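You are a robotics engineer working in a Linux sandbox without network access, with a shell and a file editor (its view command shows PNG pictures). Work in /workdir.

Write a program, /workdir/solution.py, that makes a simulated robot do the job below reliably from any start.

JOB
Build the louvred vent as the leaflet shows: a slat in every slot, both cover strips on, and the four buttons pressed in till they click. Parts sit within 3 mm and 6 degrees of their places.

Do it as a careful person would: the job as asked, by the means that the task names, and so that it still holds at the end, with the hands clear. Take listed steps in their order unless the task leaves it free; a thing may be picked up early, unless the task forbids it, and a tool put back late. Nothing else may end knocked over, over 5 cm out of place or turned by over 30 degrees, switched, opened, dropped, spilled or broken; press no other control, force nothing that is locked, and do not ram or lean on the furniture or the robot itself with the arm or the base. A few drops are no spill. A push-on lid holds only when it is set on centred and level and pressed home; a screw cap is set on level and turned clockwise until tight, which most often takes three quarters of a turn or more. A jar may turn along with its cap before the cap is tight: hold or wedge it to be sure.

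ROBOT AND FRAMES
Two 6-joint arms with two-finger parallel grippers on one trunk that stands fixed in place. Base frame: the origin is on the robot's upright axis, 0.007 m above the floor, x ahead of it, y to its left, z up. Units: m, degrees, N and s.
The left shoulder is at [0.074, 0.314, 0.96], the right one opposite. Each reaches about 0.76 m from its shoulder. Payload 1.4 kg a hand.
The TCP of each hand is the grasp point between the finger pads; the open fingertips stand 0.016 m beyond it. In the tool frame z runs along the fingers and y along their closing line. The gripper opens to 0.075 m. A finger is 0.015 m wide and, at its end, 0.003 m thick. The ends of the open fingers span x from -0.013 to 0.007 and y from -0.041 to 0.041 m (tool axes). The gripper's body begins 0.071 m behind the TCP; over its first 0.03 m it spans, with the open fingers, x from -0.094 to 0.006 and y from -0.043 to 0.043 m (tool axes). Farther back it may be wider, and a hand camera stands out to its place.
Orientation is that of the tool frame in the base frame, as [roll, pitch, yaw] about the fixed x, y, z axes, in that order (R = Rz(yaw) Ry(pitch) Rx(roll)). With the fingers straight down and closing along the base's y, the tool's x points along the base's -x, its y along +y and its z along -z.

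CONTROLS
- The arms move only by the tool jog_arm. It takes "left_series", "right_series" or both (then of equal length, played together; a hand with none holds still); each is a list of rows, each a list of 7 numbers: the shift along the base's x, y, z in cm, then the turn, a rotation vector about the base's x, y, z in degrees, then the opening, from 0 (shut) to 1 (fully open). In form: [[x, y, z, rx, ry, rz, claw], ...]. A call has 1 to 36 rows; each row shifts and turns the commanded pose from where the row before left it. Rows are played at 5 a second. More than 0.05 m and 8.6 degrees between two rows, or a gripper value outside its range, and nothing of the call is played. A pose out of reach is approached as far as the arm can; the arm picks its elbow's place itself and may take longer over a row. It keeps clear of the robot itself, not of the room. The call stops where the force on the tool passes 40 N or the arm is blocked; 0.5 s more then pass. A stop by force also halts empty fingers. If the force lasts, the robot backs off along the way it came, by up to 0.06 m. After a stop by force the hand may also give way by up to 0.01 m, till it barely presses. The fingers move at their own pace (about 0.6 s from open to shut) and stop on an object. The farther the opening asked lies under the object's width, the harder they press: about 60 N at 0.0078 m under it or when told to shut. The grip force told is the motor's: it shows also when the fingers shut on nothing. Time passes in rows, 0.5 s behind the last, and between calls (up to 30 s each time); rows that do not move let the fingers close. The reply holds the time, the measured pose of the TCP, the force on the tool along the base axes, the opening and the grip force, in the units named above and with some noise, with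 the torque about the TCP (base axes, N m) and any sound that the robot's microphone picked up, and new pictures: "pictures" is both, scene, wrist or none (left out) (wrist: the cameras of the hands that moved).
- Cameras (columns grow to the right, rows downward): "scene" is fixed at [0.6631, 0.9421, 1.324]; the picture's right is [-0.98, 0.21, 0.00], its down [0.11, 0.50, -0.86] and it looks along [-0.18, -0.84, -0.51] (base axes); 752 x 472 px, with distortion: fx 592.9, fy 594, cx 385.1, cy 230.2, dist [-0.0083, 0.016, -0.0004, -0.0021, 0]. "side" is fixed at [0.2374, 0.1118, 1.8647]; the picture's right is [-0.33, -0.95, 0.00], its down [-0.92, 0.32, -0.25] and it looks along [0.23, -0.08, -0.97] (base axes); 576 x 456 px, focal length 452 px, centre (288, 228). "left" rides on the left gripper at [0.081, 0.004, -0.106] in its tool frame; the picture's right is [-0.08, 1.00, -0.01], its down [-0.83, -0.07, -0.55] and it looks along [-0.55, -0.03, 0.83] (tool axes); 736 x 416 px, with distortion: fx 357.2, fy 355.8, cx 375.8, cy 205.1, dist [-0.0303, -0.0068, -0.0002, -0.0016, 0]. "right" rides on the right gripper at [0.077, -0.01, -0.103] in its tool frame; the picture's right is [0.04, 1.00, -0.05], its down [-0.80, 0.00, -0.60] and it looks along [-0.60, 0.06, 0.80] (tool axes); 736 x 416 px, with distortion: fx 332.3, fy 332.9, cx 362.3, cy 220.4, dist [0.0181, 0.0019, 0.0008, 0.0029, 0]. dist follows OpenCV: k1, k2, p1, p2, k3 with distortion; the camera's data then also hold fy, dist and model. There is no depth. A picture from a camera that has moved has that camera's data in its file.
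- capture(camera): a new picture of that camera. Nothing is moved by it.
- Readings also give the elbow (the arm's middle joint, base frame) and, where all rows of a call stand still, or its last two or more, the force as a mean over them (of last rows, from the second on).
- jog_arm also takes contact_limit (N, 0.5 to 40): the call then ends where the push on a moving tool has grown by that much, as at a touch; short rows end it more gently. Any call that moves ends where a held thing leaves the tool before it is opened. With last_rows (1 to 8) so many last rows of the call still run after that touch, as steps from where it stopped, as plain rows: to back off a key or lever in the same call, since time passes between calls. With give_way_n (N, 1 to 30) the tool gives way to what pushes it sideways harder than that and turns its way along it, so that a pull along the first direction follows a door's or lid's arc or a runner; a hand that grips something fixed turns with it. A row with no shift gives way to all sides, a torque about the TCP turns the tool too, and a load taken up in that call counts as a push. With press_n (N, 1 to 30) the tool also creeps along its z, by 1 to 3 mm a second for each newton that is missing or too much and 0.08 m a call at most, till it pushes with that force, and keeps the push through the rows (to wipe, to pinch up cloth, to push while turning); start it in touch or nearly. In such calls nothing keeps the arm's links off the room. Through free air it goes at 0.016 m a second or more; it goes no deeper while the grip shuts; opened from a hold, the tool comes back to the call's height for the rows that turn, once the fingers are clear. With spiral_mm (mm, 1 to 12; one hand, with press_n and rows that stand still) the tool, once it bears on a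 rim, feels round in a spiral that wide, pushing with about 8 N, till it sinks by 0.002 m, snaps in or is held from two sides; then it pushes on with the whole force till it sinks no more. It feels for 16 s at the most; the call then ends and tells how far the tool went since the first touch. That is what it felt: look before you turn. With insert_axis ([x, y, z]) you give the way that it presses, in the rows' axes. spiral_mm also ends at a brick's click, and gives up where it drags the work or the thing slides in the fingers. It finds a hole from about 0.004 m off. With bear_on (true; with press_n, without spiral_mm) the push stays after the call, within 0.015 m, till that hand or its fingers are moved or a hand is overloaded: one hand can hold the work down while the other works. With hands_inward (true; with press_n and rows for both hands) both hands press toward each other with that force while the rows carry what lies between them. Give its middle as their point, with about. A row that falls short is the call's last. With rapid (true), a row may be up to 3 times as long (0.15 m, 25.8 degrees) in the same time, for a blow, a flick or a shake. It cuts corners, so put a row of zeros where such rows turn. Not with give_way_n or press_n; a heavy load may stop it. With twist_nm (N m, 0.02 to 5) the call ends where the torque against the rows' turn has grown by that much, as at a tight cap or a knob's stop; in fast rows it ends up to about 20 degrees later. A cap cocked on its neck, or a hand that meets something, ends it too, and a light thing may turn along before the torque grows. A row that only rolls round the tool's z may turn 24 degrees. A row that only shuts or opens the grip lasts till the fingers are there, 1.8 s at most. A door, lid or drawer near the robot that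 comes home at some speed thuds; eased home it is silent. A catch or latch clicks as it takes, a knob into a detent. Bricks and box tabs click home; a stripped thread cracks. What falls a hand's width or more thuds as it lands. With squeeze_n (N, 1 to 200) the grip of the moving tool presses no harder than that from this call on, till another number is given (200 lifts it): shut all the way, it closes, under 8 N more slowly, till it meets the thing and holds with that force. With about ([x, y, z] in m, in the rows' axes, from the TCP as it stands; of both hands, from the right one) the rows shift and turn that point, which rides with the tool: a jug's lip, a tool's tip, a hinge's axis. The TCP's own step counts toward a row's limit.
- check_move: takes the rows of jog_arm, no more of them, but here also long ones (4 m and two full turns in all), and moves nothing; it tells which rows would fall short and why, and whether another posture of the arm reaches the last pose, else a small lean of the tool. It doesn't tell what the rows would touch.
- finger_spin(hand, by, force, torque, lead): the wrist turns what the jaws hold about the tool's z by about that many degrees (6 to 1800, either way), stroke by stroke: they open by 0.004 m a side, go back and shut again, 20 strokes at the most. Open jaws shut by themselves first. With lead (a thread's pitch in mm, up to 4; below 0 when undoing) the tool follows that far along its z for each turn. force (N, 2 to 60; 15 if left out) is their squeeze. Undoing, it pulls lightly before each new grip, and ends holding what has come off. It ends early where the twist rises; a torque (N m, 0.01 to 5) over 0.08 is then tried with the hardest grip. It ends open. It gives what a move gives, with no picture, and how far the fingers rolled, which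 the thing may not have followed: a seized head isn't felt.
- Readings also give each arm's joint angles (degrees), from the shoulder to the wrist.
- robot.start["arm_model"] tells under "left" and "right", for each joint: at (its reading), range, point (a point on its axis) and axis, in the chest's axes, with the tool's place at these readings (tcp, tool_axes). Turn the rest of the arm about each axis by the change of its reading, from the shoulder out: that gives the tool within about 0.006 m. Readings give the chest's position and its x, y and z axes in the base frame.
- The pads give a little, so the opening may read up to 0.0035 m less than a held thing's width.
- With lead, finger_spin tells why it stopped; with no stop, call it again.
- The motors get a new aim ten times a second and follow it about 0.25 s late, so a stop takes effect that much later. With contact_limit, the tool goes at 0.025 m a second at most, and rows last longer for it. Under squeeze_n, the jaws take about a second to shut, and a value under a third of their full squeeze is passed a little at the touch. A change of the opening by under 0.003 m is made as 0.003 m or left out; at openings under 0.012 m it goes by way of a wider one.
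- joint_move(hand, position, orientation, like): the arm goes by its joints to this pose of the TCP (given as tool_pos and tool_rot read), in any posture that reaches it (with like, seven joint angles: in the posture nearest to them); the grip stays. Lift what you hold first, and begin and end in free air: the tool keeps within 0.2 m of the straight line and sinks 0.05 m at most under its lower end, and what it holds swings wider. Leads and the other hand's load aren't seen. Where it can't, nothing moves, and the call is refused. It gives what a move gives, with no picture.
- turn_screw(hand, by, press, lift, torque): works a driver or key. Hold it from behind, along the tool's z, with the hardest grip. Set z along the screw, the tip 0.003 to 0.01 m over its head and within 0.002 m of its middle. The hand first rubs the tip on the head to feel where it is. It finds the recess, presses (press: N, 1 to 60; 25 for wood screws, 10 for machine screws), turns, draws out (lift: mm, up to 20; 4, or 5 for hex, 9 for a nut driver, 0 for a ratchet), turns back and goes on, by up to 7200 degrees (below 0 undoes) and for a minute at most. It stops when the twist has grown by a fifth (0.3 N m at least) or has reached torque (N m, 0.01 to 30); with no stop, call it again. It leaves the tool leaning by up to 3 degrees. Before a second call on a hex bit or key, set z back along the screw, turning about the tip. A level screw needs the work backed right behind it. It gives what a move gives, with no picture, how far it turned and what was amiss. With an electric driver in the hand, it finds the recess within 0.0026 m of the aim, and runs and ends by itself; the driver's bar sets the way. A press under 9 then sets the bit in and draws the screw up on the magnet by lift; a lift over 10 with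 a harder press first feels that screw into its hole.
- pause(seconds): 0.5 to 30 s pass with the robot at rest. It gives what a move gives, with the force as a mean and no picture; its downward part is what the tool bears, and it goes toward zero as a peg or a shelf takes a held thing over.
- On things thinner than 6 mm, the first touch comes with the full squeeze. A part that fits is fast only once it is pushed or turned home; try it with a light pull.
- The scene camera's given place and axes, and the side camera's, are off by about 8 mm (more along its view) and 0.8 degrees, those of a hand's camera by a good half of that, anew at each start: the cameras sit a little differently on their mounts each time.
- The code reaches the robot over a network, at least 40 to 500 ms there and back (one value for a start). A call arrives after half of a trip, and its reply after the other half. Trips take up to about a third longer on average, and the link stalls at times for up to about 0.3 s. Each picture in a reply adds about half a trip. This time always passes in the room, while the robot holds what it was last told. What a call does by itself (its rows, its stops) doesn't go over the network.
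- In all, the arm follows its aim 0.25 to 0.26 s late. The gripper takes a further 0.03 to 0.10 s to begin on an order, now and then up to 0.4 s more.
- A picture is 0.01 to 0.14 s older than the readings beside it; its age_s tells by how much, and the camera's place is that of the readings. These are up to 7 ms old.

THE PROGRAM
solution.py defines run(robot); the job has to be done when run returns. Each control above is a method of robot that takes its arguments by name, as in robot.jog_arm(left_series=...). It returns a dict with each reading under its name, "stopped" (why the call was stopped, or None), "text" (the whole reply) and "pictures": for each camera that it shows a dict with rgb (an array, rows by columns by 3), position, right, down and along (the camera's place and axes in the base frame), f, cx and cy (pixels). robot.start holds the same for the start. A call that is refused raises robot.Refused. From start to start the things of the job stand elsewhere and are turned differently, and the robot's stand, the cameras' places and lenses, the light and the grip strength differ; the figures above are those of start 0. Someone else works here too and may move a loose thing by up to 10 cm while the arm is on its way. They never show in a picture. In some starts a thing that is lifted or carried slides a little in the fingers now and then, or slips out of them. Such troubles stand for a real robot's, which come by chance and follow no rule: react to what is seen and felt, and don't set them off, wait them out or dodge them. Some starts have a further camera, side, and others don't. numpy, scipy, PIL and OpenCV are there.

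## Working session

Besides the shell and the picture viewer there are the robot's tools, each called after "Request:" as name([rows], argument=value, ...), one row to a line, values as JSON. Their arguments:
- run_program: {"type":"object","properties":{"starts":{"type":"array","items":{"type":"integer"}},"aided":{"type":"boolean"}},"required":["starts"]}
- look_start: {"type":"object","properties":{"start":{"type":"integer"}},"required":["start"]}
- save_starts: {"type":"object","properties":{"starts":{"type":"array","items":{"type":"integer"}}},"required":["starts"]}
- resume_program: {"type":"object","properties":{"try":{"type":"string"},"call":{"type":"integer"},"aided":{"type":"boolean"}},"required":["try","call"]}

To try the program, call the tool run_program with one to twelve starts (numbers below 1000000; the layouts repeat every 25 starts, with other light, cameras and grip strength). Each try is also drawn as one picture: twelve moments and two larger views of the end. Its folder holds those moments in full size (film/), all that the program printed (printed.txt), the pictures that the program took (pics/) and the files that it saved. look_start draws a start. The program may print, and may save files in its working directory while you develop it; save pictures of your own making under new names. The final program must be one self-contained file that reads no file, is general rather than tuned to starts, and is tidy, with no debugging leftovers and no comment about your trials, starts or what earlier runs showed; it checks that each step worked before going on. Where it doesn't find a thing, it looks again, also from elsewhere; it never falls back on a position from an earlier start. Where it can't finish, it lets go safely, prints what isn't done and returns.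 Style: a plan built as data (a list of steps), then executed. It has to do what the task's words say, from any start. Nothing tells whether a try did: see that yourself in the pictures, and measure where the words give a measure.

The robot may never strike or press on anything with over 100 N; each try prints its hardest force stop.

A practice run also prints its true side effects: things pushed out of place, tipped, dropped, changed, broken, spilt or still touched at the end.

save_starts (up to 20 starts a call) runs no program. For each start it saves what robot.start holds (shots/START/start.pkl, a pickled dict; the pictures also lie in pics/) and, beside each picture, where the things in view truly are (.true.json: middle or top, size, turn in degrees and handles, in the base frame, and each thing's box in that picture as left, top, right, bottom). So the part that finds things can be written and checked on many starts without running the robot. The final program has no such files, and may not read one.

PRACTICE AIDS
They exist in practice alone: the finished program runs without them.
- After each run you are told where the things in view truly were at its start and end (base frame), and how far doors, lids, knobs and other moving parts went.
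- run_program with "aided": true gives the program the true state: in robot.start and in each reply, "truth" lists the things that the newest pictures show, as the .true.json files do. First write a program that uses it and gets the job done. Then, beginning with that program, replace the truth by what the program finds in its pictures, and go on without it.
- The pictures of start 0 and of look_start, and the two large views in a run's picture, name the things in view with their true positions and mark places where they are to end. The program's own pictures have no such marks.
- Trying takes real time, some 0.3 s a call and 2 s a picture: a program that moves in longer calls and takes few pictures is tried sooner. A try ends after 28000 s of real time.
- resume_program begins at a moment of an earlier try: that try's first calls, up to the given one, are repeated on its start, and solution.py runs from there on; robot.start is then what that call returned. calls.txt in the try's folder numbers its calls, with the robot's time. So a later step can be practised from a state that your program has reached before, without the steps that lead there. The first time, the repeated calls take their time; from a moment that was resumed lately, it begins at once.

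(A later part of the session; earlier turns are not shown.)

Request:
run_program(starts=[62000,4801,130002,7704,25505,9306,480008,3909,15016,6622,87023,2924])

```text
start 62000: the program ran to its end; ended at 985 s after 441 calls; force stops 0; side effects: none; picture: runs/041_start62000/film.png
truly, at the start (base frame, m): louvre slat middle [0.496, 0.471, 0.77], turned 96.0 degrees; louvre slat middle [0.5, 0.439, 0.77], turned 96.0 degrees; louvre slat middle [0.503, 0.407, 0.77], turned 96.0 degrees; louvre slat middle [0.507, 0.375, 0.77], turned 96.0 degrees; louvre slat middle [0.51, 0.343, 0.77], turned 96.0 degrees; louvre slat middle [0.514, 0.312, 0.77], turned 96.0 degrees; louvre slat middle [0.517, 0.28, 0.77], turned 96.0 degrees; cover strip middle [0.562, -0.108, 0.756], turned -170.0 degrees; cover strip middle [0.554, -0.192, 0.756], turned -170.0 degrees; beech button middle [0.491, -0.26, 0.762], turned 94.0 degrees; beech button middle [0.54, -0.255, 0.762], turned -25.0 degrees; beech button middle [0.59, -0.249, 0.762], turned -38.0 degrees; beech button middle [0.64, -0.244, 0.762], turned -54.0 degrees
truly, at the end (base frame, m): louvre slat middle [0.527, 0.194, 0.765], turned -84.0 degrees; louvre slat middle [0.53, 0.162, 0.765], turned -84.0 degrees; louvre slat middle [0.534, 0.13, 0.765], turned -84.0 degrees; louvre slat middle [0.537, 0.098, 0.765], turned -84.0 degrees; louvre slat middle [0.54, 0.067, 0.765], turned -84.0 degrees; louvre slat middle [0.544, 0.035, 0.765], turned -84.0 degrees; louvre slat middle [0.547, 0.003, 0.765], turned -84.0 degrees; cover strip middle [0.618, 0.107, 0.79], turned -84.0 degrees; cover strip middle [0.455, 0.089, 0.79], turned -84.0 degrees; beech button middle [0.443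, 0.207, 0.791], turned 143.0 degrees; beech button middle [0.468, -0.028, 0.791], turned 5.0 degrees; beech button middle [0.631, -0.01, 0.791], turned -18.0 degrees; beech button middle [0.606, 0.225, 0.791], turned 5.0 degrees; louvre frame middle [0.537, 0.099, 0.768], turned -84.0 degrees
slat 5: the slat is not home
The vent is built.

start 4801: the program ran to its end; ended at 949 s after 448 calls; force stops 0; side effects: none; picture: runs/041_start4801/film.png
truly, at the start (base frame, m): louvre slat middle [0.519, 0.424, 0.778], turned 97.0 degrees; louvre slat middle [0.523, 0.392, 0.778], turned 97.0 degrees; louvre slat middle [0.526, 0.361, 0.778], turned 97.0 degrees; louvre slat middle [0.53, 0.329, 0.778], turned 97.0 degrees; louvre slat middle [0.534, 0.297, 0.778], turned 97.0 degrees; louvre slat middle [0.537, 0.265, 0.778], turned 97.0 degrees; louvre slat middle [0.541, 0.233, 0.778], turned -83.0 degrees; cover strip middle [0.583, -0.148, 0.764], turned -170.0 degrees; cover strip middle [0.584, -0.238, 0.764], turned -178.0 degrees; beech button middle [0.518, -0.307, 0.77], turned -171.0 degrees; beech button middle [0.568, -0.301, 0.77], turned -169.0 degrees; beech button middle [0.617, -0.295, 0.77], turned 24.0 degrees; beech button middle [0.667, -0.29, 0.77], turned 36.0 degrees
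truly, at the end (base frame, m): louvre slat middle [0.551, 0.148, 0.773], turned -83.0 degrees; louvre slat middle [0.554, 0.116, 0.773], turned -83.0 degrees; louvre slat middle [0.558, 0.084, 0.773], turned -83.0 degrees; louvre slat middle [0.562, 0.052, 0.773], turned -83.0 degrees; louvre slat middle [0.565, 0.021, 0.773], turned -83.0 degrees; louvre slat middle [0.569, -0.011, 0.773], turned -83.0 degrees; louvre slat middle [0.573, -0.043, 0.773], turned 97.0 degrees; cover strip middle [0.643, 0.062, 0.798], turned -83.0 degrees; cover strip middle [0.48, 0.043, 0.798], turned -83.0 degrees; beech button middle [0.467, 0.16, 0.799], turned -121.0 degrees; beech button middle [0.494, -0.074, 0.799], turned -140.0 degrees; beech button middle [0.657, -0.055, 0.799], turned 57.0 degrees; beech button middle [0.629, 0.179, 0.799], turned 93.0 degrees
The vent is built.

start 130002: the program ran to its end; ended at 831 s after 383 calls; force stops 0; side effects: none; picture: runs/041_start130002/film.png
truly, at the start (base frame, m): louvre slat middle [0.535, 0.285, 0.782], turned 92.0 degrees; louvre slat middle [0.536, 0.253, 0.782], turned 92.0 degrees; louvre slat middle [0.537, 0.221, 0.782], turned 92.0 degrees; louvre slat middle [0.538, 0.189, 0.782], turned 92.0 degrees; louvre slat middle [0.539, 0.157, 0.782], turned 92.0 degrees; louvre slat middle [0.541, 0.125, 0.782], turned 92.0 degrees; louvre slat middle [0.542, 0.093, 0.782], turned 92.0 degrees; cover strip middle [0.529, -0.289, 0.768], turned 173.0 degrees; cover strip middle [0.523, -0.363, 0.768], turned -177.0 degrees; beech button middle [0.476, -0.443, 0.774], turned -140.0 degrees; beech button middle [0.526, -0.442, 0.774], turned 148.0 degrees; beech button middle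 [0.576, -0.44, 0.774], turned -162.0 degrees; beech button middle [0.626, -0.438, 0.774], turned 104.0 degrees
truly, at the end (base frame, m): louvre slat middle [0.545, 0.007, 0.777], turned -88.0 degrees; louvre slat middle [0.546, -0.025, 0.777], turned -88.0 degrees; louvre slat middle [0.547, -0.057, 0.777], turned -88.0 degrees; louvre slat middle [0.548, -0.089, 0.777], turned -88.0 degrees; louvre slat middle [0.549, -0.121, 0.777], turned -88.0 degrees; louvre slat middle [0.551, -0.153, 0.777], turned -88.0 degrees; louvre slat middle [0.552, -0.185, 0.777], turned -88.0 degrees; cover strip middle [0.63, -0.086, 0.802], turned -88.0 degrees; cover strip middle [0.466, -0.091, 0.802], turned -88.0 degrees; beech button middle [0.462, 0.026, 0.803], turned -81.0 degrees; beech button middle [0.47, -0.21, 0.803], turned 179.0 degrees; beech button middle [0.634, -0.204, 0.803], turned -133.0 degrees; beech button middle [0.626, 0.032, 0.803], turned 154.0 degrees; louvre frame middle [0.548, -0.089, 0.78], turned -88.0 degrees
The vent is built.

start 7704: the program ran to its end; ended at 951 s after 410 calls; force stops 0; side effects: none; picture: runs/041_start7704/film.png
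truly, at the start (base frame, m): louvre slat middle [0.565, 0.384, 0.775], turned 88.0 degrees; louvre slat middle [0.564, 0.352, 0.775], turned 88.0 degrees; louvre slat middle [0.563, 0.32, 0.775], turned 88.0 degrees; louvre slat middle [0.562, 0.288, 0.775], turned 88.0 degrees; louvre slat middle [0.561, 0.256, 0.775], turned 88.0 degrees; louvre slat middle [0.56, 0.224, 0.775], turned 88.0 degrees; louvre slat middle [0.559, 0.192, 0.775], turned 88.0 degrees; cover strip middle [0.514, -0.187, 0.761], turned -168.0 degrees; cover strip middle [0.545, -0.266, 0.761], turned -177.0 degrees; beech button middle [0.458, -0.339, 0.767], turned -57.0 degrees; beech button middle [0.508, -0.341, 0.767], turned 73.0 degrees; beech button middle [0.558, -0.342, 0.767], turned -1.0 degrees; beech button middle [0.608, -0.344, 0.767], turned -94.0 degrees
truly, at the end (base frame, m): louvre slat middle [0.556, 0.106, 0.77], turned -92.0 degrees; louvre slat middle [0.555, 0.074, 0.77], turned -92.0 degrees; louvre slat middle [0.554, 0.042, 0.77], turned -92.0 degrees; louvre slat middle [0.553, 0.01, 0.77], turned -92.0 degrees; louvre slat middle [0.553, -0.022, 0.77], turned -92.0 degrees; louvre slat middle [0.552, -0.054, 0.77], turned -92.0 degrees; louvre slat middle [0.551, -0.086, 0.77], turned -92.0 degrees; cover strip middle [0.635, 0.008, 0.795], turned -92.0 degrees; cover strip middle [0.471, 0.012, 0.795], turned -92.0 degrees; beech button middle [0.475, 0.131, 0.796], turned -8.0 degrees; beech button middle [0.468, -0.105, 0.796], turned 105.0 degrees; beech button middle [0.632, -0.11, 0.796], turned 19.0 degrees; beech button middle [0.639, 0.126, 0.796], turned -45.0 degrees
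The vent is built.

start 25505: the program ran to its end; ended at 935 s after 420 calls; force stops 0; side effects: none; picture: runs/041_start25505/film.png
truly, at the start (base frame, m): louvre slat middle [0.565, 0.356, 0.78], turned 90.0 degrees; louvre slat middle [0.565, 0.324, 0.78], turned 90.0 degrees; louvre slat middle [0.565, 0.292, 0.78], turned 90.0 degrees; louvre slat middle [0.565, 0.26, 0.78], turned 90.0 degrees; louvre slat middle [0.565, 0.228, 0.78], turned 90.0 degrees; louvre slat middle [0.565, 0.196, 0.78], turned 90.0 degrees; louvre slat middle [0.565, 0.164, 0.78], turned 90.0 degrees; cover strip middle [0.542, -0.225, 0.766], turned -167.0 degrees; cover strip middle [0.566, -0.295, 0.766], turned -173.0 degrees; beech button middle [0.48, -0.37, 0.772], turned -174.0 degrees; beech button middle [0.53, -0.37, 0.772], turned -72.0 degrees; beech button middle [0.58, -0.37, 0.772], turned 54.0 degrees; beech button middle [0.63, -0.37, 0.772], turned 19.0 degrees
truly, at the end (base frame, m): louvre slat middle [0.565, 0.078, 0.775], turned -90.0 degrees; louvre slat middle [0.565, 0.046, 0.775], turned -90.0 degrees; louvre slat middle [0.565, 0.014, 0.775], turned -90.0 degrees; louvre slat middle [0.565, -0.018, 0.775], turned -90.0 degrees; louvre slat middle [0.565, -0.05, 0.775], turned -90.0 degrees; louvre slat middle [0.565, -0.082, 0.775], turned -90.0 degrees; louvre slat middle [0.565, -0.114, 0.775], turned -90.0 degrees; cover strip middle [0.647, -0.017, 0.8], turned -90.0 degrees; cover strip middle [0.483, -0.018, 0.8], turned -90.0 degrees; beech button middle [0.483, 0.1, 0.802], turned -126.0 degrees; beech button middle [0.483, -0.136, 0.802], turned -39.0 degrees; beech button middle [0.647, -0.136, 0.802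], turned 84.0 degrees; beech button middle [0.647, 0.1, 0.802], turned 82.0 degrees
The vent is built.

start 9306: the program ran to its end; ended at 1164 s after 504 calls; force stops 0; side effects: none; picture: runs/041_start9306/film.png
truly, at the start (base frame, m): louvre slat middle [0.565, 0.389, 0.781], turned 88.0 degrees; louvre slat middle [0.564, 0.357, 0.781], turned 88.0 degrees; louvre slat middle [0.563, 0.325, 0.781], turned 88.0 degrees; louvre slat middle [0.562, 0.293, 0.781], turned 88.0 degrees; louvre slat middle [0.56, 0.261, 0.781], turned 88.0 degrees; louvre slat middle [0.559, 0.229, 0.781], turned 88.0 degrees; louvre slat middle [0.558, 0.197, 0.781], turned 88.0 degrees; cover strip middle [0.535, -0.179, 0.767], turned -175.0 degrees; cover strip middle [0.533, -0.267, 0.767], turned 176.0 degrees; beech button middle [0.452, -0.333, 0.773], turned -94.0 degrees; beech button middle [0.502, -0.335, 0.773], turned -47.0 degrees; beech button middle [0.552, -0.337, 0.773], turned -158.0 degrees; beech button middle [0.602, -0.339, 0.773], turned -97.0 degrees; louvre frame middle [0.551, 0.015, 0.779], turned -92.0 degrees; louvre jig board middle [0.541, 0.016, 0.755], turned -92.0 degrees
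truly, at the end (base frame, m): louvre slat middle [0.554, 0.111, 0.776], turned -92.0 degrees; louvre slat middle [0.553, 0.079, 0.776], turned -92.0 degrees; louvre slat middle [0.552, 0.047, 0.776], turned -92.0 degrees; louvre slat middle [0.551, 0.015, 0.776], turned -92.0 degrees; louvre slat middle [0.549, -0.017, 0.776], turned -92.0 degrees; louvre slat middle [0.548, -0.049, 0.776], turned -92.0 degrees; louvre slat middle [0.547, -0.081, 0.776], turned -92.0 degrees; cover strip middle [0.633, 0.012, 0.801], turned -92.0 degrees; cover strip middle [0.469, 0.018, 0.801], turned -92.0 degrees; beech button middle [0.473, 0.136, 0.802], turned -44.0 degrees; beech button middle [0.465, -0.1, 0.802], turned -17.0 degrees; beech button middle [0.628, -0.106, 0.802], turned -139.0 degrees; beech button middle [0.637, 0.13, 0.802], turned -41.0 degrees
slat 4: a slat slipped out of the left hand
The vent is built.

start 480008: the program ran to its end; ended at 874 s after 420 calls; force stops 0; side effects: none; picture: runs/041_start480008/film.png
truly, at the start (base frame, m): louvre slat middle [0.53, 0.374, 0.768], turned 94.0 degrees; louvre slat middle [0.532, 0.342, 0.768], turned 94.0 degrees; louvre slat middle [0.534, 0.31, 0.768], turned 94.0 degrees; louvre slat middle [0.537, 0.278, 0.768], turned 94.0 degrees; louvre slat middle [0.539, 0.247, 0.768], turned 94.0 degrees; louvre slat middle [0.541, 0.215, 0.768], turned 94.0 degrees; louvre slat middle [0.543, 0.183, 0.768], turned 94.0 degrees; cover strip middle [0.549, -0.209, 0.754], turned -164.0 degrees; cover strip middle [0.569, -0.283, 0.754], turned -166.0 degrees; beech button middle [0.494, -0.356, 0.761], turned 54.0 degrees; beech button middle [0.544, -0.352, 0.761],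 turned -100.0 degrees; beech button middle [0.594, -0.349, 0.761], turned 33.0 degrees; beech button middle [0.643, -0.346, 0.761], turned -89.0 degrees
truly, at the end (base frame, m): louvre slat middle [0.549, 0.097, 0.764], turned -86.0 degrees; louvre slat middle [0.551, 0.065, 0.764], turned -86.0 degrees; louvre slat middle [0.553, 0.033, 0.764], turned -86.0 degrees; louvre slat middle [0.555, 0.001, 0.764], turned -86.0 degrees; louvre slat middle [0.557, -0.031, 0.764], turned -86.0 degrees; louvre slat middle [0.559, -0.063, 0.764], turned -86.0 degrees; louvre slat middle [0.561, -0.095, 0.764], turned -86.0 degrees; cover strip middle [0.637, 0.007, 0.788], turned -86.0 degrees; cover strip middle [0.473, -0.004, 0.788], turned -86.0 degrees; beech button middle [0.465, 0.114, 0.79], turned 103.0 degrees; beech button middle [0.481, -0.122, 0.79], turned -73.0 degrees; beech button middle [0.644, -0.111, 0.79], turned 50.0 degrees; beech button middle [0.629, 0.124, 0.79], turned -28.0 degrees
slat 6: the slat is not home
The vent is built.

start 3909: the program ran to its end; ended at 937 s after 426 calls; force stops 0; side effects: none; picture: runs/041_start3909/film.png
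truly, at the start (base frame, m): louvre slat middle [0.527, 0.328, 0.78], turned 95.0 degrees; louvre slat middle [0.53, 0.296, 0.78], turned 95.0 degrees; louvre slat middle [0.533, 0.264, 0.78], turned 95.0 degrees; louvre slat middle [0.536, 0.232, 0.78], turned 95.0 degrees; louvre slat middle [0.539, 0.2, 0.78], turned 95.0 degrees; louvre slat middle [0.542, 0.168, 0.78], turned 95.0 degrees; louvre slat middle [0.545, 0.136, 0.78], turned 95.0 degrees; cover strip middle [0.552, -0.258, 0.766], turned -176.0 degrees; cover strip middle [0.58, -0.331, 0.766], turned -162.0 degrees; beech button middle [0.51, -0.403, 0.772], turned -7.0 degrees; beech button middle [0.56, -0.398, 0.772], turned -158.0 degrees; beech button middle [0.61, -0.394, 0.772], turned -13.0 degrees; beech button middle [0.66, -0.389, 0.772], turned -142.0 degrees
truly, at the end (base frame, m): louvre slat middle [0.552, 0.051, 0.775], turned -84.0 degrees; louvre slat middle [0.556, 0.019, 0.775], turned -84.0 degrees; louvre slat middle [0.559, -0.013, 0.775], turned -84.0 degrees; louvre slat middle [0.562, -0.045, 0.775], turned -84.0 degrees; louvre slat middle [0.565, -0.077, 0.775], turned -84.0 degrees; louvre slat middle [0.568, -0.109, 0.775], turned -84.0 degrees; louvre slat middle [0.571, -0.141, 0.775], turned -84.0 degrees; cover strip middle [0.644, -0.037, 0.8], turned -85.0 degrees; cover strip middle [0.48, -0.053, 0.8], turned -85.0 degrees; beech button middle [0.469, 0.065, 0.801], turned 55.0 degrees; beech button middle [0.491, -0.17, 0.801], turned -132.0 degrees; beech button middle [0.655, -0.154, 0.801], turned 17.0 degrees; beech button middle [0.632, 0.081, 0.801], turned -82.0 degrees
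The vent is built.

start 15016: the program ran to its end; ended at 886 s after 411 calls; force stops 0; side effects: none; picture: runs/041_start15016/film.png
truly, at the start (base frame, m): louvre slat middle [0.563, 0.336, 0.773], turned 88.0 degrees; louvre slat middle [0.562, 0.304, 0.773], turned 88.0 degrees; louvre slat middle [0.561, 0.272, 0.773], turned 88.0 degrees; louvre slat middle [0.56, 0.24, 0.773], turned 88.0 degrees; louvre slat middle [0.559, 0.208, 0.773], turned -92.0 degrees; louvre slat middle [0.558, 0.176, 0.773], turned 88.0 degrees; louvre slat middle [0.557, 0.144, 0.773], turned 88.0 degrees; cover strip middle [0.537, -0.228, 0.759], turned -170.0 degrees; cover strip middle [0.521, -0.298, 0.759], turned -177.0 degrees; beech button middle [0.456, -0.387, 0.765], turned 51.0 degrees; beech button middle [0.506, -0.388, 0.765], turned -13.0 degrees; beech button middle [0.556, -0.39, 0.765], turned -160.0 degrees; beech button middle [0.606, -0.391, 0.765], turned 167.0 degrees
truly, at the end (base frame, m): louvre slat middle [0.555, 0.058, 0.768], turned -92.0 degrees; louvre slat middle [0.554, 0.026, 0.768], turned -92.0 degrees; louvre slat middle [0.552, -0.006, 0.768], turned -92.0 degrees; louvre slat middle [0.552, -0.038, 0.768], turned -92.0 degrees; louvre slat middle [0.551, -0.07, 0.768], turned 88.0 degrees; louvre slat middle [0.55, -0.102, 0.768], turned -92.0 degrees; louvre slat middle [0.549, -0.134, 0.768], turned -92.0 degrees; cover strip middle [0.634, -0.04, 0.793], turned -92.0 degrees; cover strip middle [0.469, -0.035, 0.793], turned -92.0 degrees; beech button middle [0.473, 0.083, 0.795], turned 100.0 degrees; beech button middle [0.466, -0.153, 0.795], turned 17.0 degrees; beech button middle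 [0.63, -0.158, 0.795], turned -130.0 degrees; beech button middle [0.637, 0.078, 0.795], turned -129.0 degrees
The vent is built.

start 6622: the program ran to its end; ended at 987 s after 422 calls; force stops 0; side effects: none; picture: runs/041_start6622/film.png
truly, at the start (base frame, m): louvre slat middle [0.545, 0.249, 0.78], turned 89.0 degrees; louvre slat middle [0.544, 0.217, 0.78], turned 89.0 degrees; louvre slat middle [0.544, 0.185, 0.78], turned 89.0 degrees; louvre slat middle [0.543, 0.153, 0.78], turned 89.0 degrees; louvre slat middle [0.543, 0.121, 0.78], turned 89.0 degrees; louvre slat middle [0.543, 0.089, 0.78], turned 89.0 degrees; louvre slat middle [0.542, 0.057, 0.78], turned 89.0 degrees; cover strip middle [0.52, -0.335, 0.766], turned -5.0 degrees; cover strip middle [0.526, -0.417, 0.763], turned -168.0 degrees; beech button middle [0.451, -0.476, 0.772], turned 77.0 degrees; beech button middle [0.501, -0.476, 0.772], turned -103.0 degrees; beech button middle [0.551, -0.477, 0.772], turned -3.0 degrees; beech button middle [0.601, -0.477, 0.772], turned -85.0 degrees; louvre frame middle [0.54, -0.125, 0.778], turned -91.0 degrees; louvre jig board middle [0.53, -0.125, 0.754], turned -91.0 degrees
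truly, at the end (base frame, m): louvre slat middle [0.541, -0.029, 0.775], turned -91.0 degrees; louvre slat middle [0.541, -0.061, 0.775], turned -91.0 degrees; louvre slat middle [0.54, -0.093, 0.775], turned -91.0 degrees; louvre slat middle [0.54, -0.125, 0.775], turned -91.0 degrees; louvre slat middle [0.54, -0.157, 0.775], turned -91.0 degrees; louvre slat middle [0.539, -0.189, 0.775], turned -91.0 degrees; louvre slat middle [0.539, -0.221, 0.775], turned -91.0 degrees; cover strip middle [0.622, -0.126, 0.8], turned 89.0 degrees; cover strip middle [0.458, -0.124, 0.8], turned -91.0 degrees; beech button middle [0.459, -0.006, 0.801], turned 139.0 degrees; beech button middle [0.457, -0.242, 0.801], turned -72.0 degrees; beech button middle [0.621, -0.244, 0.801], turned 26.0 degrees; beech button middle [0.623, -0.008, 0.801], turned -32.0 degrees; louvre frame middle [0.54, -0.125, 0.778], turned -91.0 degrees; louvre jig board middle [0.53, -0.125, 0.754], turned -91.0 degrees
slat 4: the slat is not home
The vent is built.

start 87023: the program ran to its end; ended at 901 s after 422 calls; force stops 0; side effects: none; picture: runs/041_start87023/film.png
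truly, at the start (base frame, m): louvre slat middle [0.568, 0.279, 0.781], turned 88.0 degrees; louvre slat middle [0.567, 0.247, 0.781], turned 88.0 degrees; louvre slat middle [0.566, 0.215, 0.781], turned 88.0 degrees; louvre slat middle [0.565, 0.183, 0.781], turned 88.0 degrees; louvre slat middle [0.564, 0.151, 0.781], turned 88.0 degrees; louvre slat middle [0.563, 0.12, 0.781], turned 88.0 degrees; louvre slat middle [0.562, 0.088, 0.781], turned 88.0 degrees; cover strip middle [0.558, -0.276, 0.767], turned -179.0 degrees; cover strip middle [0.552, -0.346, 0.767], turned -170.0 degrees; beech button middle [0.463, -0.444, 0.773], turned 162.0 degrees; beech button middle [0.513, -0.445, 0.773], turned 117.0 degrees; beech button middle [0.563, -0.447, 0.773], turned -80.0 degrees; beech button middle [0.613, -0.448, 0.773], turned 21.0 degrees; louvre frame middle [0.557, -0.094, 0.779], turned -92.0 degrees; louvre jig board middle [0.547, -0.094, 0.755], turned -92.0 degrees
truly, at the end (base frame, m): louvre slat middle [0.56, 0.001, 0.776], turned -92.0 degrees; louvre slat middle [0.559, -0.031, 0.776], turned -92.0 degrees; louvre slat middle [0.558, -0.063, 0.776], turned -92.0 degrees; louvre slat middle [0.557, -0.095, 0.776], turned -92.0 degrees; louvre slat middle [0.556, -0.127, 0.776], turned -92.0 degrees; louvre slat middle [0.555, -0.159, 0.776], turned -92.0 degrees; louvre slat middle [0.555, -0.191, 0.776], turned -92.0 degrees; cover strip middle [0.639, -0.097, 0.801], turned -92.0 degrees; cover strip middle [0.475, -0.092, 0.801], turned -92.0 degrees; beech button middle [0.479, 0.026, 0.802], turned -136.0 degrees; beech button middle [0.472, -0.21, 0.802], turned 149.0 degrees; beech button middle [0.636, -0.215, 0.802], turned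 -60.0 degrees; beech button middle [0.643, 0.021, 0.802], turned 69.0 degrees
slat 1: a slat slipped out of the left hand
The vent is built.

start 2924: the program ran to its end; ended at 977 s after 481 calls; force stops 0; side effects: none; picture: runs/041_start2924/film.png
truly, at the start (base frame, m): louvre slat middle [0.508, 0.386, 0.771], turned 97.0 degrees; louvre slat middle [0.512, 0.355, 0.771], turned 97.0 degrees; louvre slat middle [0.515, 0.323, 0.771], turned 97.0 degrees; louvre slat middle [0.519, 0.291, 0.771], turned 97.0 degrees; louvre slat middle [0.523, 0.259, 0.771], turned 97.0 degrees; louvre slat middle [0.526, 0.227, 0.771], turned 97.0 degrees; louvre slat middle [0.53, 0.196, 0.771], turned 97.0 degrees; cover strip middle [0.558, -0.179, 0.757], turned 176.0 degrees; cover strip middle [0.554, -0.278, 0.757], turned -164.0 degrees; beech button middle [0.507, -0.345, 0.764], turned -29.0 degrees; beech button middle [0.556, -0.339, 0.764], turned -52.0 degrees; beech button middle [0.606, -0.333, 0.764], turned 22.0 degrees; beech button middle [0.656, -0.327, 0.764], turned -32.0 degrees
truly, at the end (base frame, m): louvre slat middle [0.54, 0.11, 0.767], turned -84.0 degrees; louvre slat middle [0.543, 0.078, 0.767], turned -84.0 degrees; louvre slat middle [0.548, 0.047, 0.767], turned -84.0 degrees; louvre slat middle [0.551, 0.015, 0.767], turned -84.0 degrees; louvre slat middle [0.554, -0.017, 0.767], turned -84.0 degrees; louvre slat middle [0.558, -0.049, 0.767], turned -84.0 degrees; louvre slat middle [0.562, -0.08, 0.767], turned -84.0 degrees; cover strip middle [0.632, 0.024, 0.791], turned -84.0 degrees; cover strip middle [0.469, 0.006, 0.791], turned -84.0 degrees; beech button middle [0.456, 0.123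, 0.793], turned 16.0 degrees; beech button middle [0.483, -0.111, 0.793], turned -26.0 degrees; beech button middle [0.646, -0.093, 0.793], turned 45.0 degrees; beech button middle [0.619, 0.142, 0.793], turned 21.0 degrees
slat 7: a slat slipped out of the left hand
The vent is built.
```

```bash
cd /workdir; cmp solution.py dev/final_040.py && echo same; python3 dev/unused.py; grep -n "^import\|^from" solution.py; echo ---; grep -n -i -E "open\(|pickle|truth|np\.load|np\.save|imwrite|imread|debug|TODO|start [0-9]|trial|earlier run" solution.py; echo ---; grep -n "print(" solution.py; echo ---; tail -90 solution.py; echo ---; grep -h -v "^The vent is built" runs/04[01]_*/printed.txt
```

```text
same
unused defs ['run']
unused names {'_'} set()
moving {'self'}
undefined set()
7:import collections
8:import itertools
9:import re
11:import cv2
12:import numpy as np
13:from scipy.linalg import block_diag
14:from scipy.spatial import ConvexHull
15:from scipy.spatial.transform import Rotation
---
651:    trials = chance.normal(0, 1, (6000, 6)) * chance.choice([0.5, 1, 2, 4], (6000, 6))
656:        scores = smooth[np.arange(len(table)), np.clip(np.rint(trials @ rates.T).astype(int) + 41, 0, 82)].mean(axis=1)
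657:        scores -= 0.01 * np.log1p(trials ** 2 / 3).sum(axis=1)
658:        best = trials[best_apart(trials @ gauge, scores, count, 3.0)]
659:        trials = trials[best_apart(trials @ gauge, scores, 15, 3.0, 8)]
661:                                            (15, len(trials)))
662:        trials = np.r_[trials, (trials + jitter).reshape(-1, 6)]
668:    lengthwise, trials = np.eye(3)[part.kind.size.argmax()], []
673:        trials.append((Fit(fit.views, fit.bodies, (3,)).evidence() + 3 * (distance == 0), distance, place))
675:    _, distance, part.place = max(trials, key=lambda entry: entry[0])
778:    def rest(self, trials):
779:        """Lowers each trial (x, y, yaw, pitch, roll) until it touches; gives scores, heights and rotations."""
780:        turns = Rotation.from_euler("ZYX", trials[:, 2:]).as_matrix() @ self.kind.lying
782:        beads[..., :2] += trials[:, None, :2]
794:        trials = np.c_[seeds, chance.uniform(-np.pi, np.pi, len(seeds)),
797:            trials = trials[best_apart(trials[:, :2], self.rest(trials)[0], 12, 0.03, 25)]
798:            jitter = chance.normal(0, 1, (12, len(trials), 5)) * (chance.random((12, len(trials), 5)) < 0.5)
799:            trials = np.r_[trials, (trials + jitter * size * [0.012, 0.012, 0.12, *tilts / 2]).reshape(-1, 5)]
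800:        scores, heights, turns = self.rest(trials)
801:        return [pose((*trials[i, :2], heights[i]), turns[i]) for i in best_apart(trials[:, :2], scores, count, 0.015)]
---
2122:            print(f"{name}: {trouble}")
2128:    print("Not done: " + ", ".join(step.name for step in left) if left else "The vent is built.")
---
    cell.travel(hand, stage(30))
    cell.watch(cell.other(hand), hole[:3, 3] + np.outer((0.003, 0.012, 0.022), Z), 60, 20, 0.2)
    for _ in range(5):
        cell.sight_held(hand)
        turned = way()
        cell.lead(hand, stage(BUTTON_STEM + 3))
        cell.settle(hand, stage(BUTTON_STEM + 3), 1.0 * MM, carry(hand.grip, [-Z * BUTTON_STEM * MM]), (1, 1, 0.4))
        heard = cell.clicks
        try:
            cell.lead(hand, stage(16), (stage(HALF_IN + 1), -Z * 0.5, hand.grip[:3, 3]), pace=0.08, rest=2)
            if button.place[2, 3] - hole[2, 3] > 15 * MM:
                continue
            if hole is seat and carry(inv(hand.grip), FINGER_END * MM)[:, 2].min() > 0:
                push_down(cell, hand, stage(1), hand.grip[:3, 3], GRIPPED_PUSHES)
            cell.relax(hand)
            cell.release(hand, 0.012)
        finally:
            button.clicked = cell.clicks > heard
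            if button.clicked and hand.part:
                cell.release(hand, 0.012)
            rise = hole[2, 3] + 0.03 - button.place[2, 3] if hand.part else 0.045
            cell.shift(hand, Z * rise / 2, Z * rise / 2)
        return check_seat(cell, cell.hands, button, hole, BUTTON_DOUBT)
    raise Setback("the button did not enter its hole")


def fit_button(cell, seat):
    button = next_loose(cell, BUTTONS, seat)
    for _ in range(3):
        if cell.holder() or not (button.clicked or in_hole(button, seat)):
            if not cell.holder():
                fetch_button(cell, button, seat)
            set_button(cell, cell.holder(), seat)
    if in_hole(button, seat) and not button.clicked:
        heard = cell.clicks
        try:
            hand = press_on(cell, seat[:3, 3] + Z * (BUTTON_TOP + 2) * MM, FINGERTIP_PUSHES)
        finally:
            button.clicked = cell.clicks > heard
        check_seat(cell, [hand], button, seat, BUTTON_DOUBT)
    button.seat = next((hole for hole in BUTTON_PLACES if button.clicked and in_hole(button, hole)), None)
    if button.seat is None:
        button.clicked = False
        raise Setback("the button has not clicked home")
    button.place = button.seat


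# ---------------------------------------------------------------- the plan

def clear_hands(cell):
    if cell.holder():
        put_down(cell, cell.holder())
    for hand in cell.hands:
        cell.park(hand)


Step = collections.namedtuple("Step", "name action seat")

PLAN = [
    Step("find the jig", survey, None),
    Step("find the strips", find_lost, None),
    *(Step(f"slat {k}", fit_slat, seat) for k, seat in enumerate(SLOT_PLACES, 1)),
    *(Step(f"cover strip {k}", fit_strip, seat) for k, seat in enumerate(STRIP_PLACES, 1)),
    *(Step(f"button {k}", fit_button, seat) for k, seat in enumerate(BUTTON_PLACES, 1)),
    Step("clear the hands", clear_hands, None),
]
TRIES = 7


def carry_out(cell, plan):
    """Works on the first step that isn't done, again and again; gives the steps that are left."""
    done, tries = set(), collections.Counter()
    while True:
        left = [step for step in plan if not (step.name in done if step.seat is None else cell.filled(step.seat))]
        if not left or tries[left[0].name] == TRIES:
            return left
        name, action, seat = left[0]
        cell.setbacks = tries[name]
        tries[name] += 1
        try:
            action(cell) if seat is None else action(cell, seat)
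            done.add(name)
        except (Setback, cell.robot.Refused, ValueError, IndexError, cv2.error) as trouble:
            print(f"{name}: {trouble}")


def run(robot):
    cell = Cell(robot)
    left = carry_out(cell, PLAN[:-1]) + carry_out(cell, PLAN[-1:])
    print("Not done: " + ", ".join(step.name for step in left) if left else "The vent is built.")
---
slat 5: a slat slipped out of the left hand
slat 3: the slat is not home
slat 5: the slat is not home
slat 7: a slat slipped out of the left hand
slat 6: the slat is not home
slat 5: the slat is not home
slat 4: the slat is not home
slat 1: a slat slipped out of the left hand
slat 4: a slat slipped out of the left hand
```

View /workdir/runs/041_start2924/film.png

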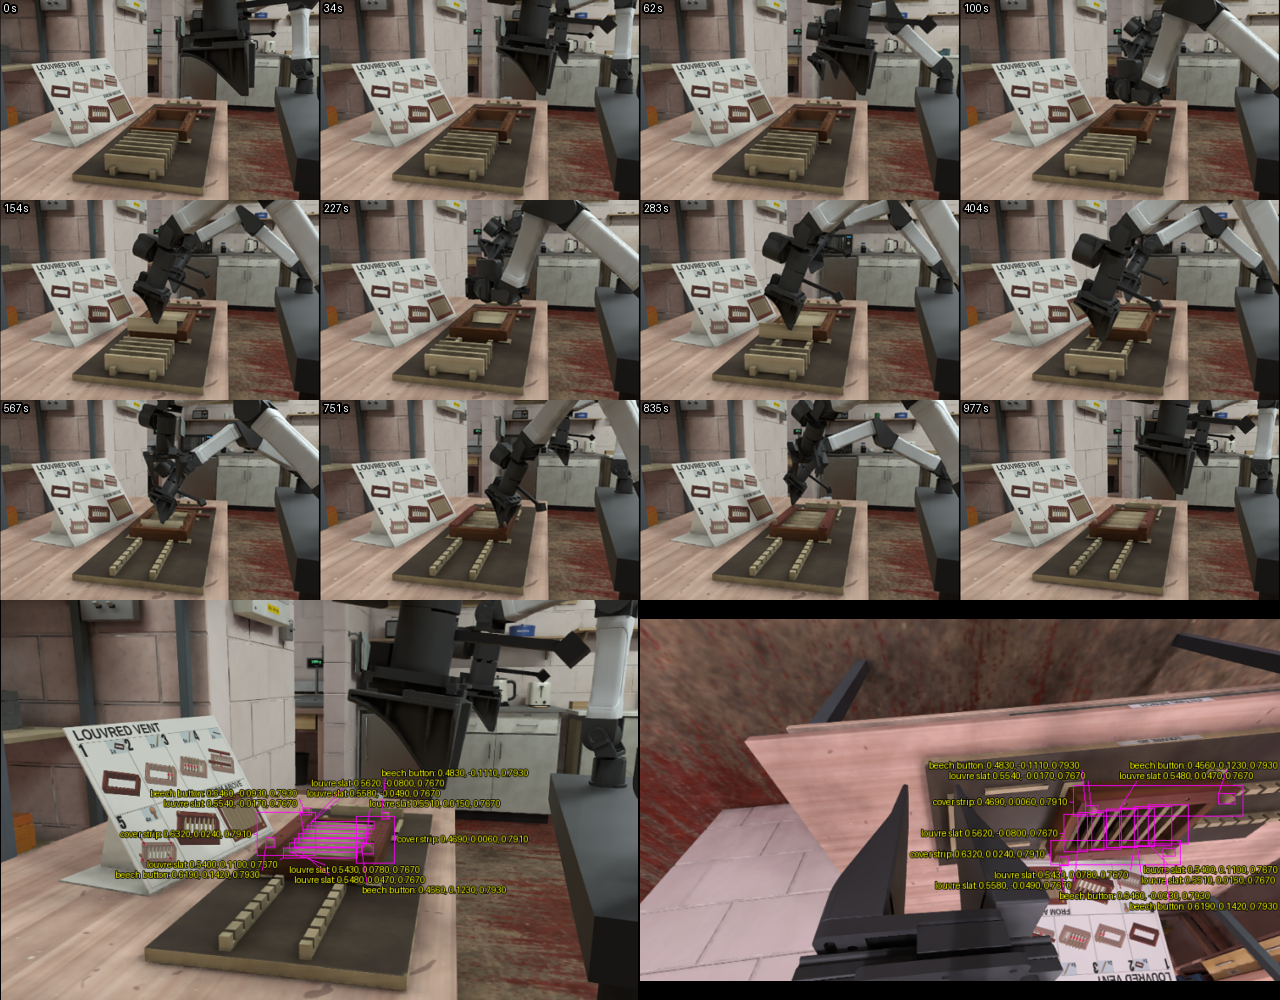

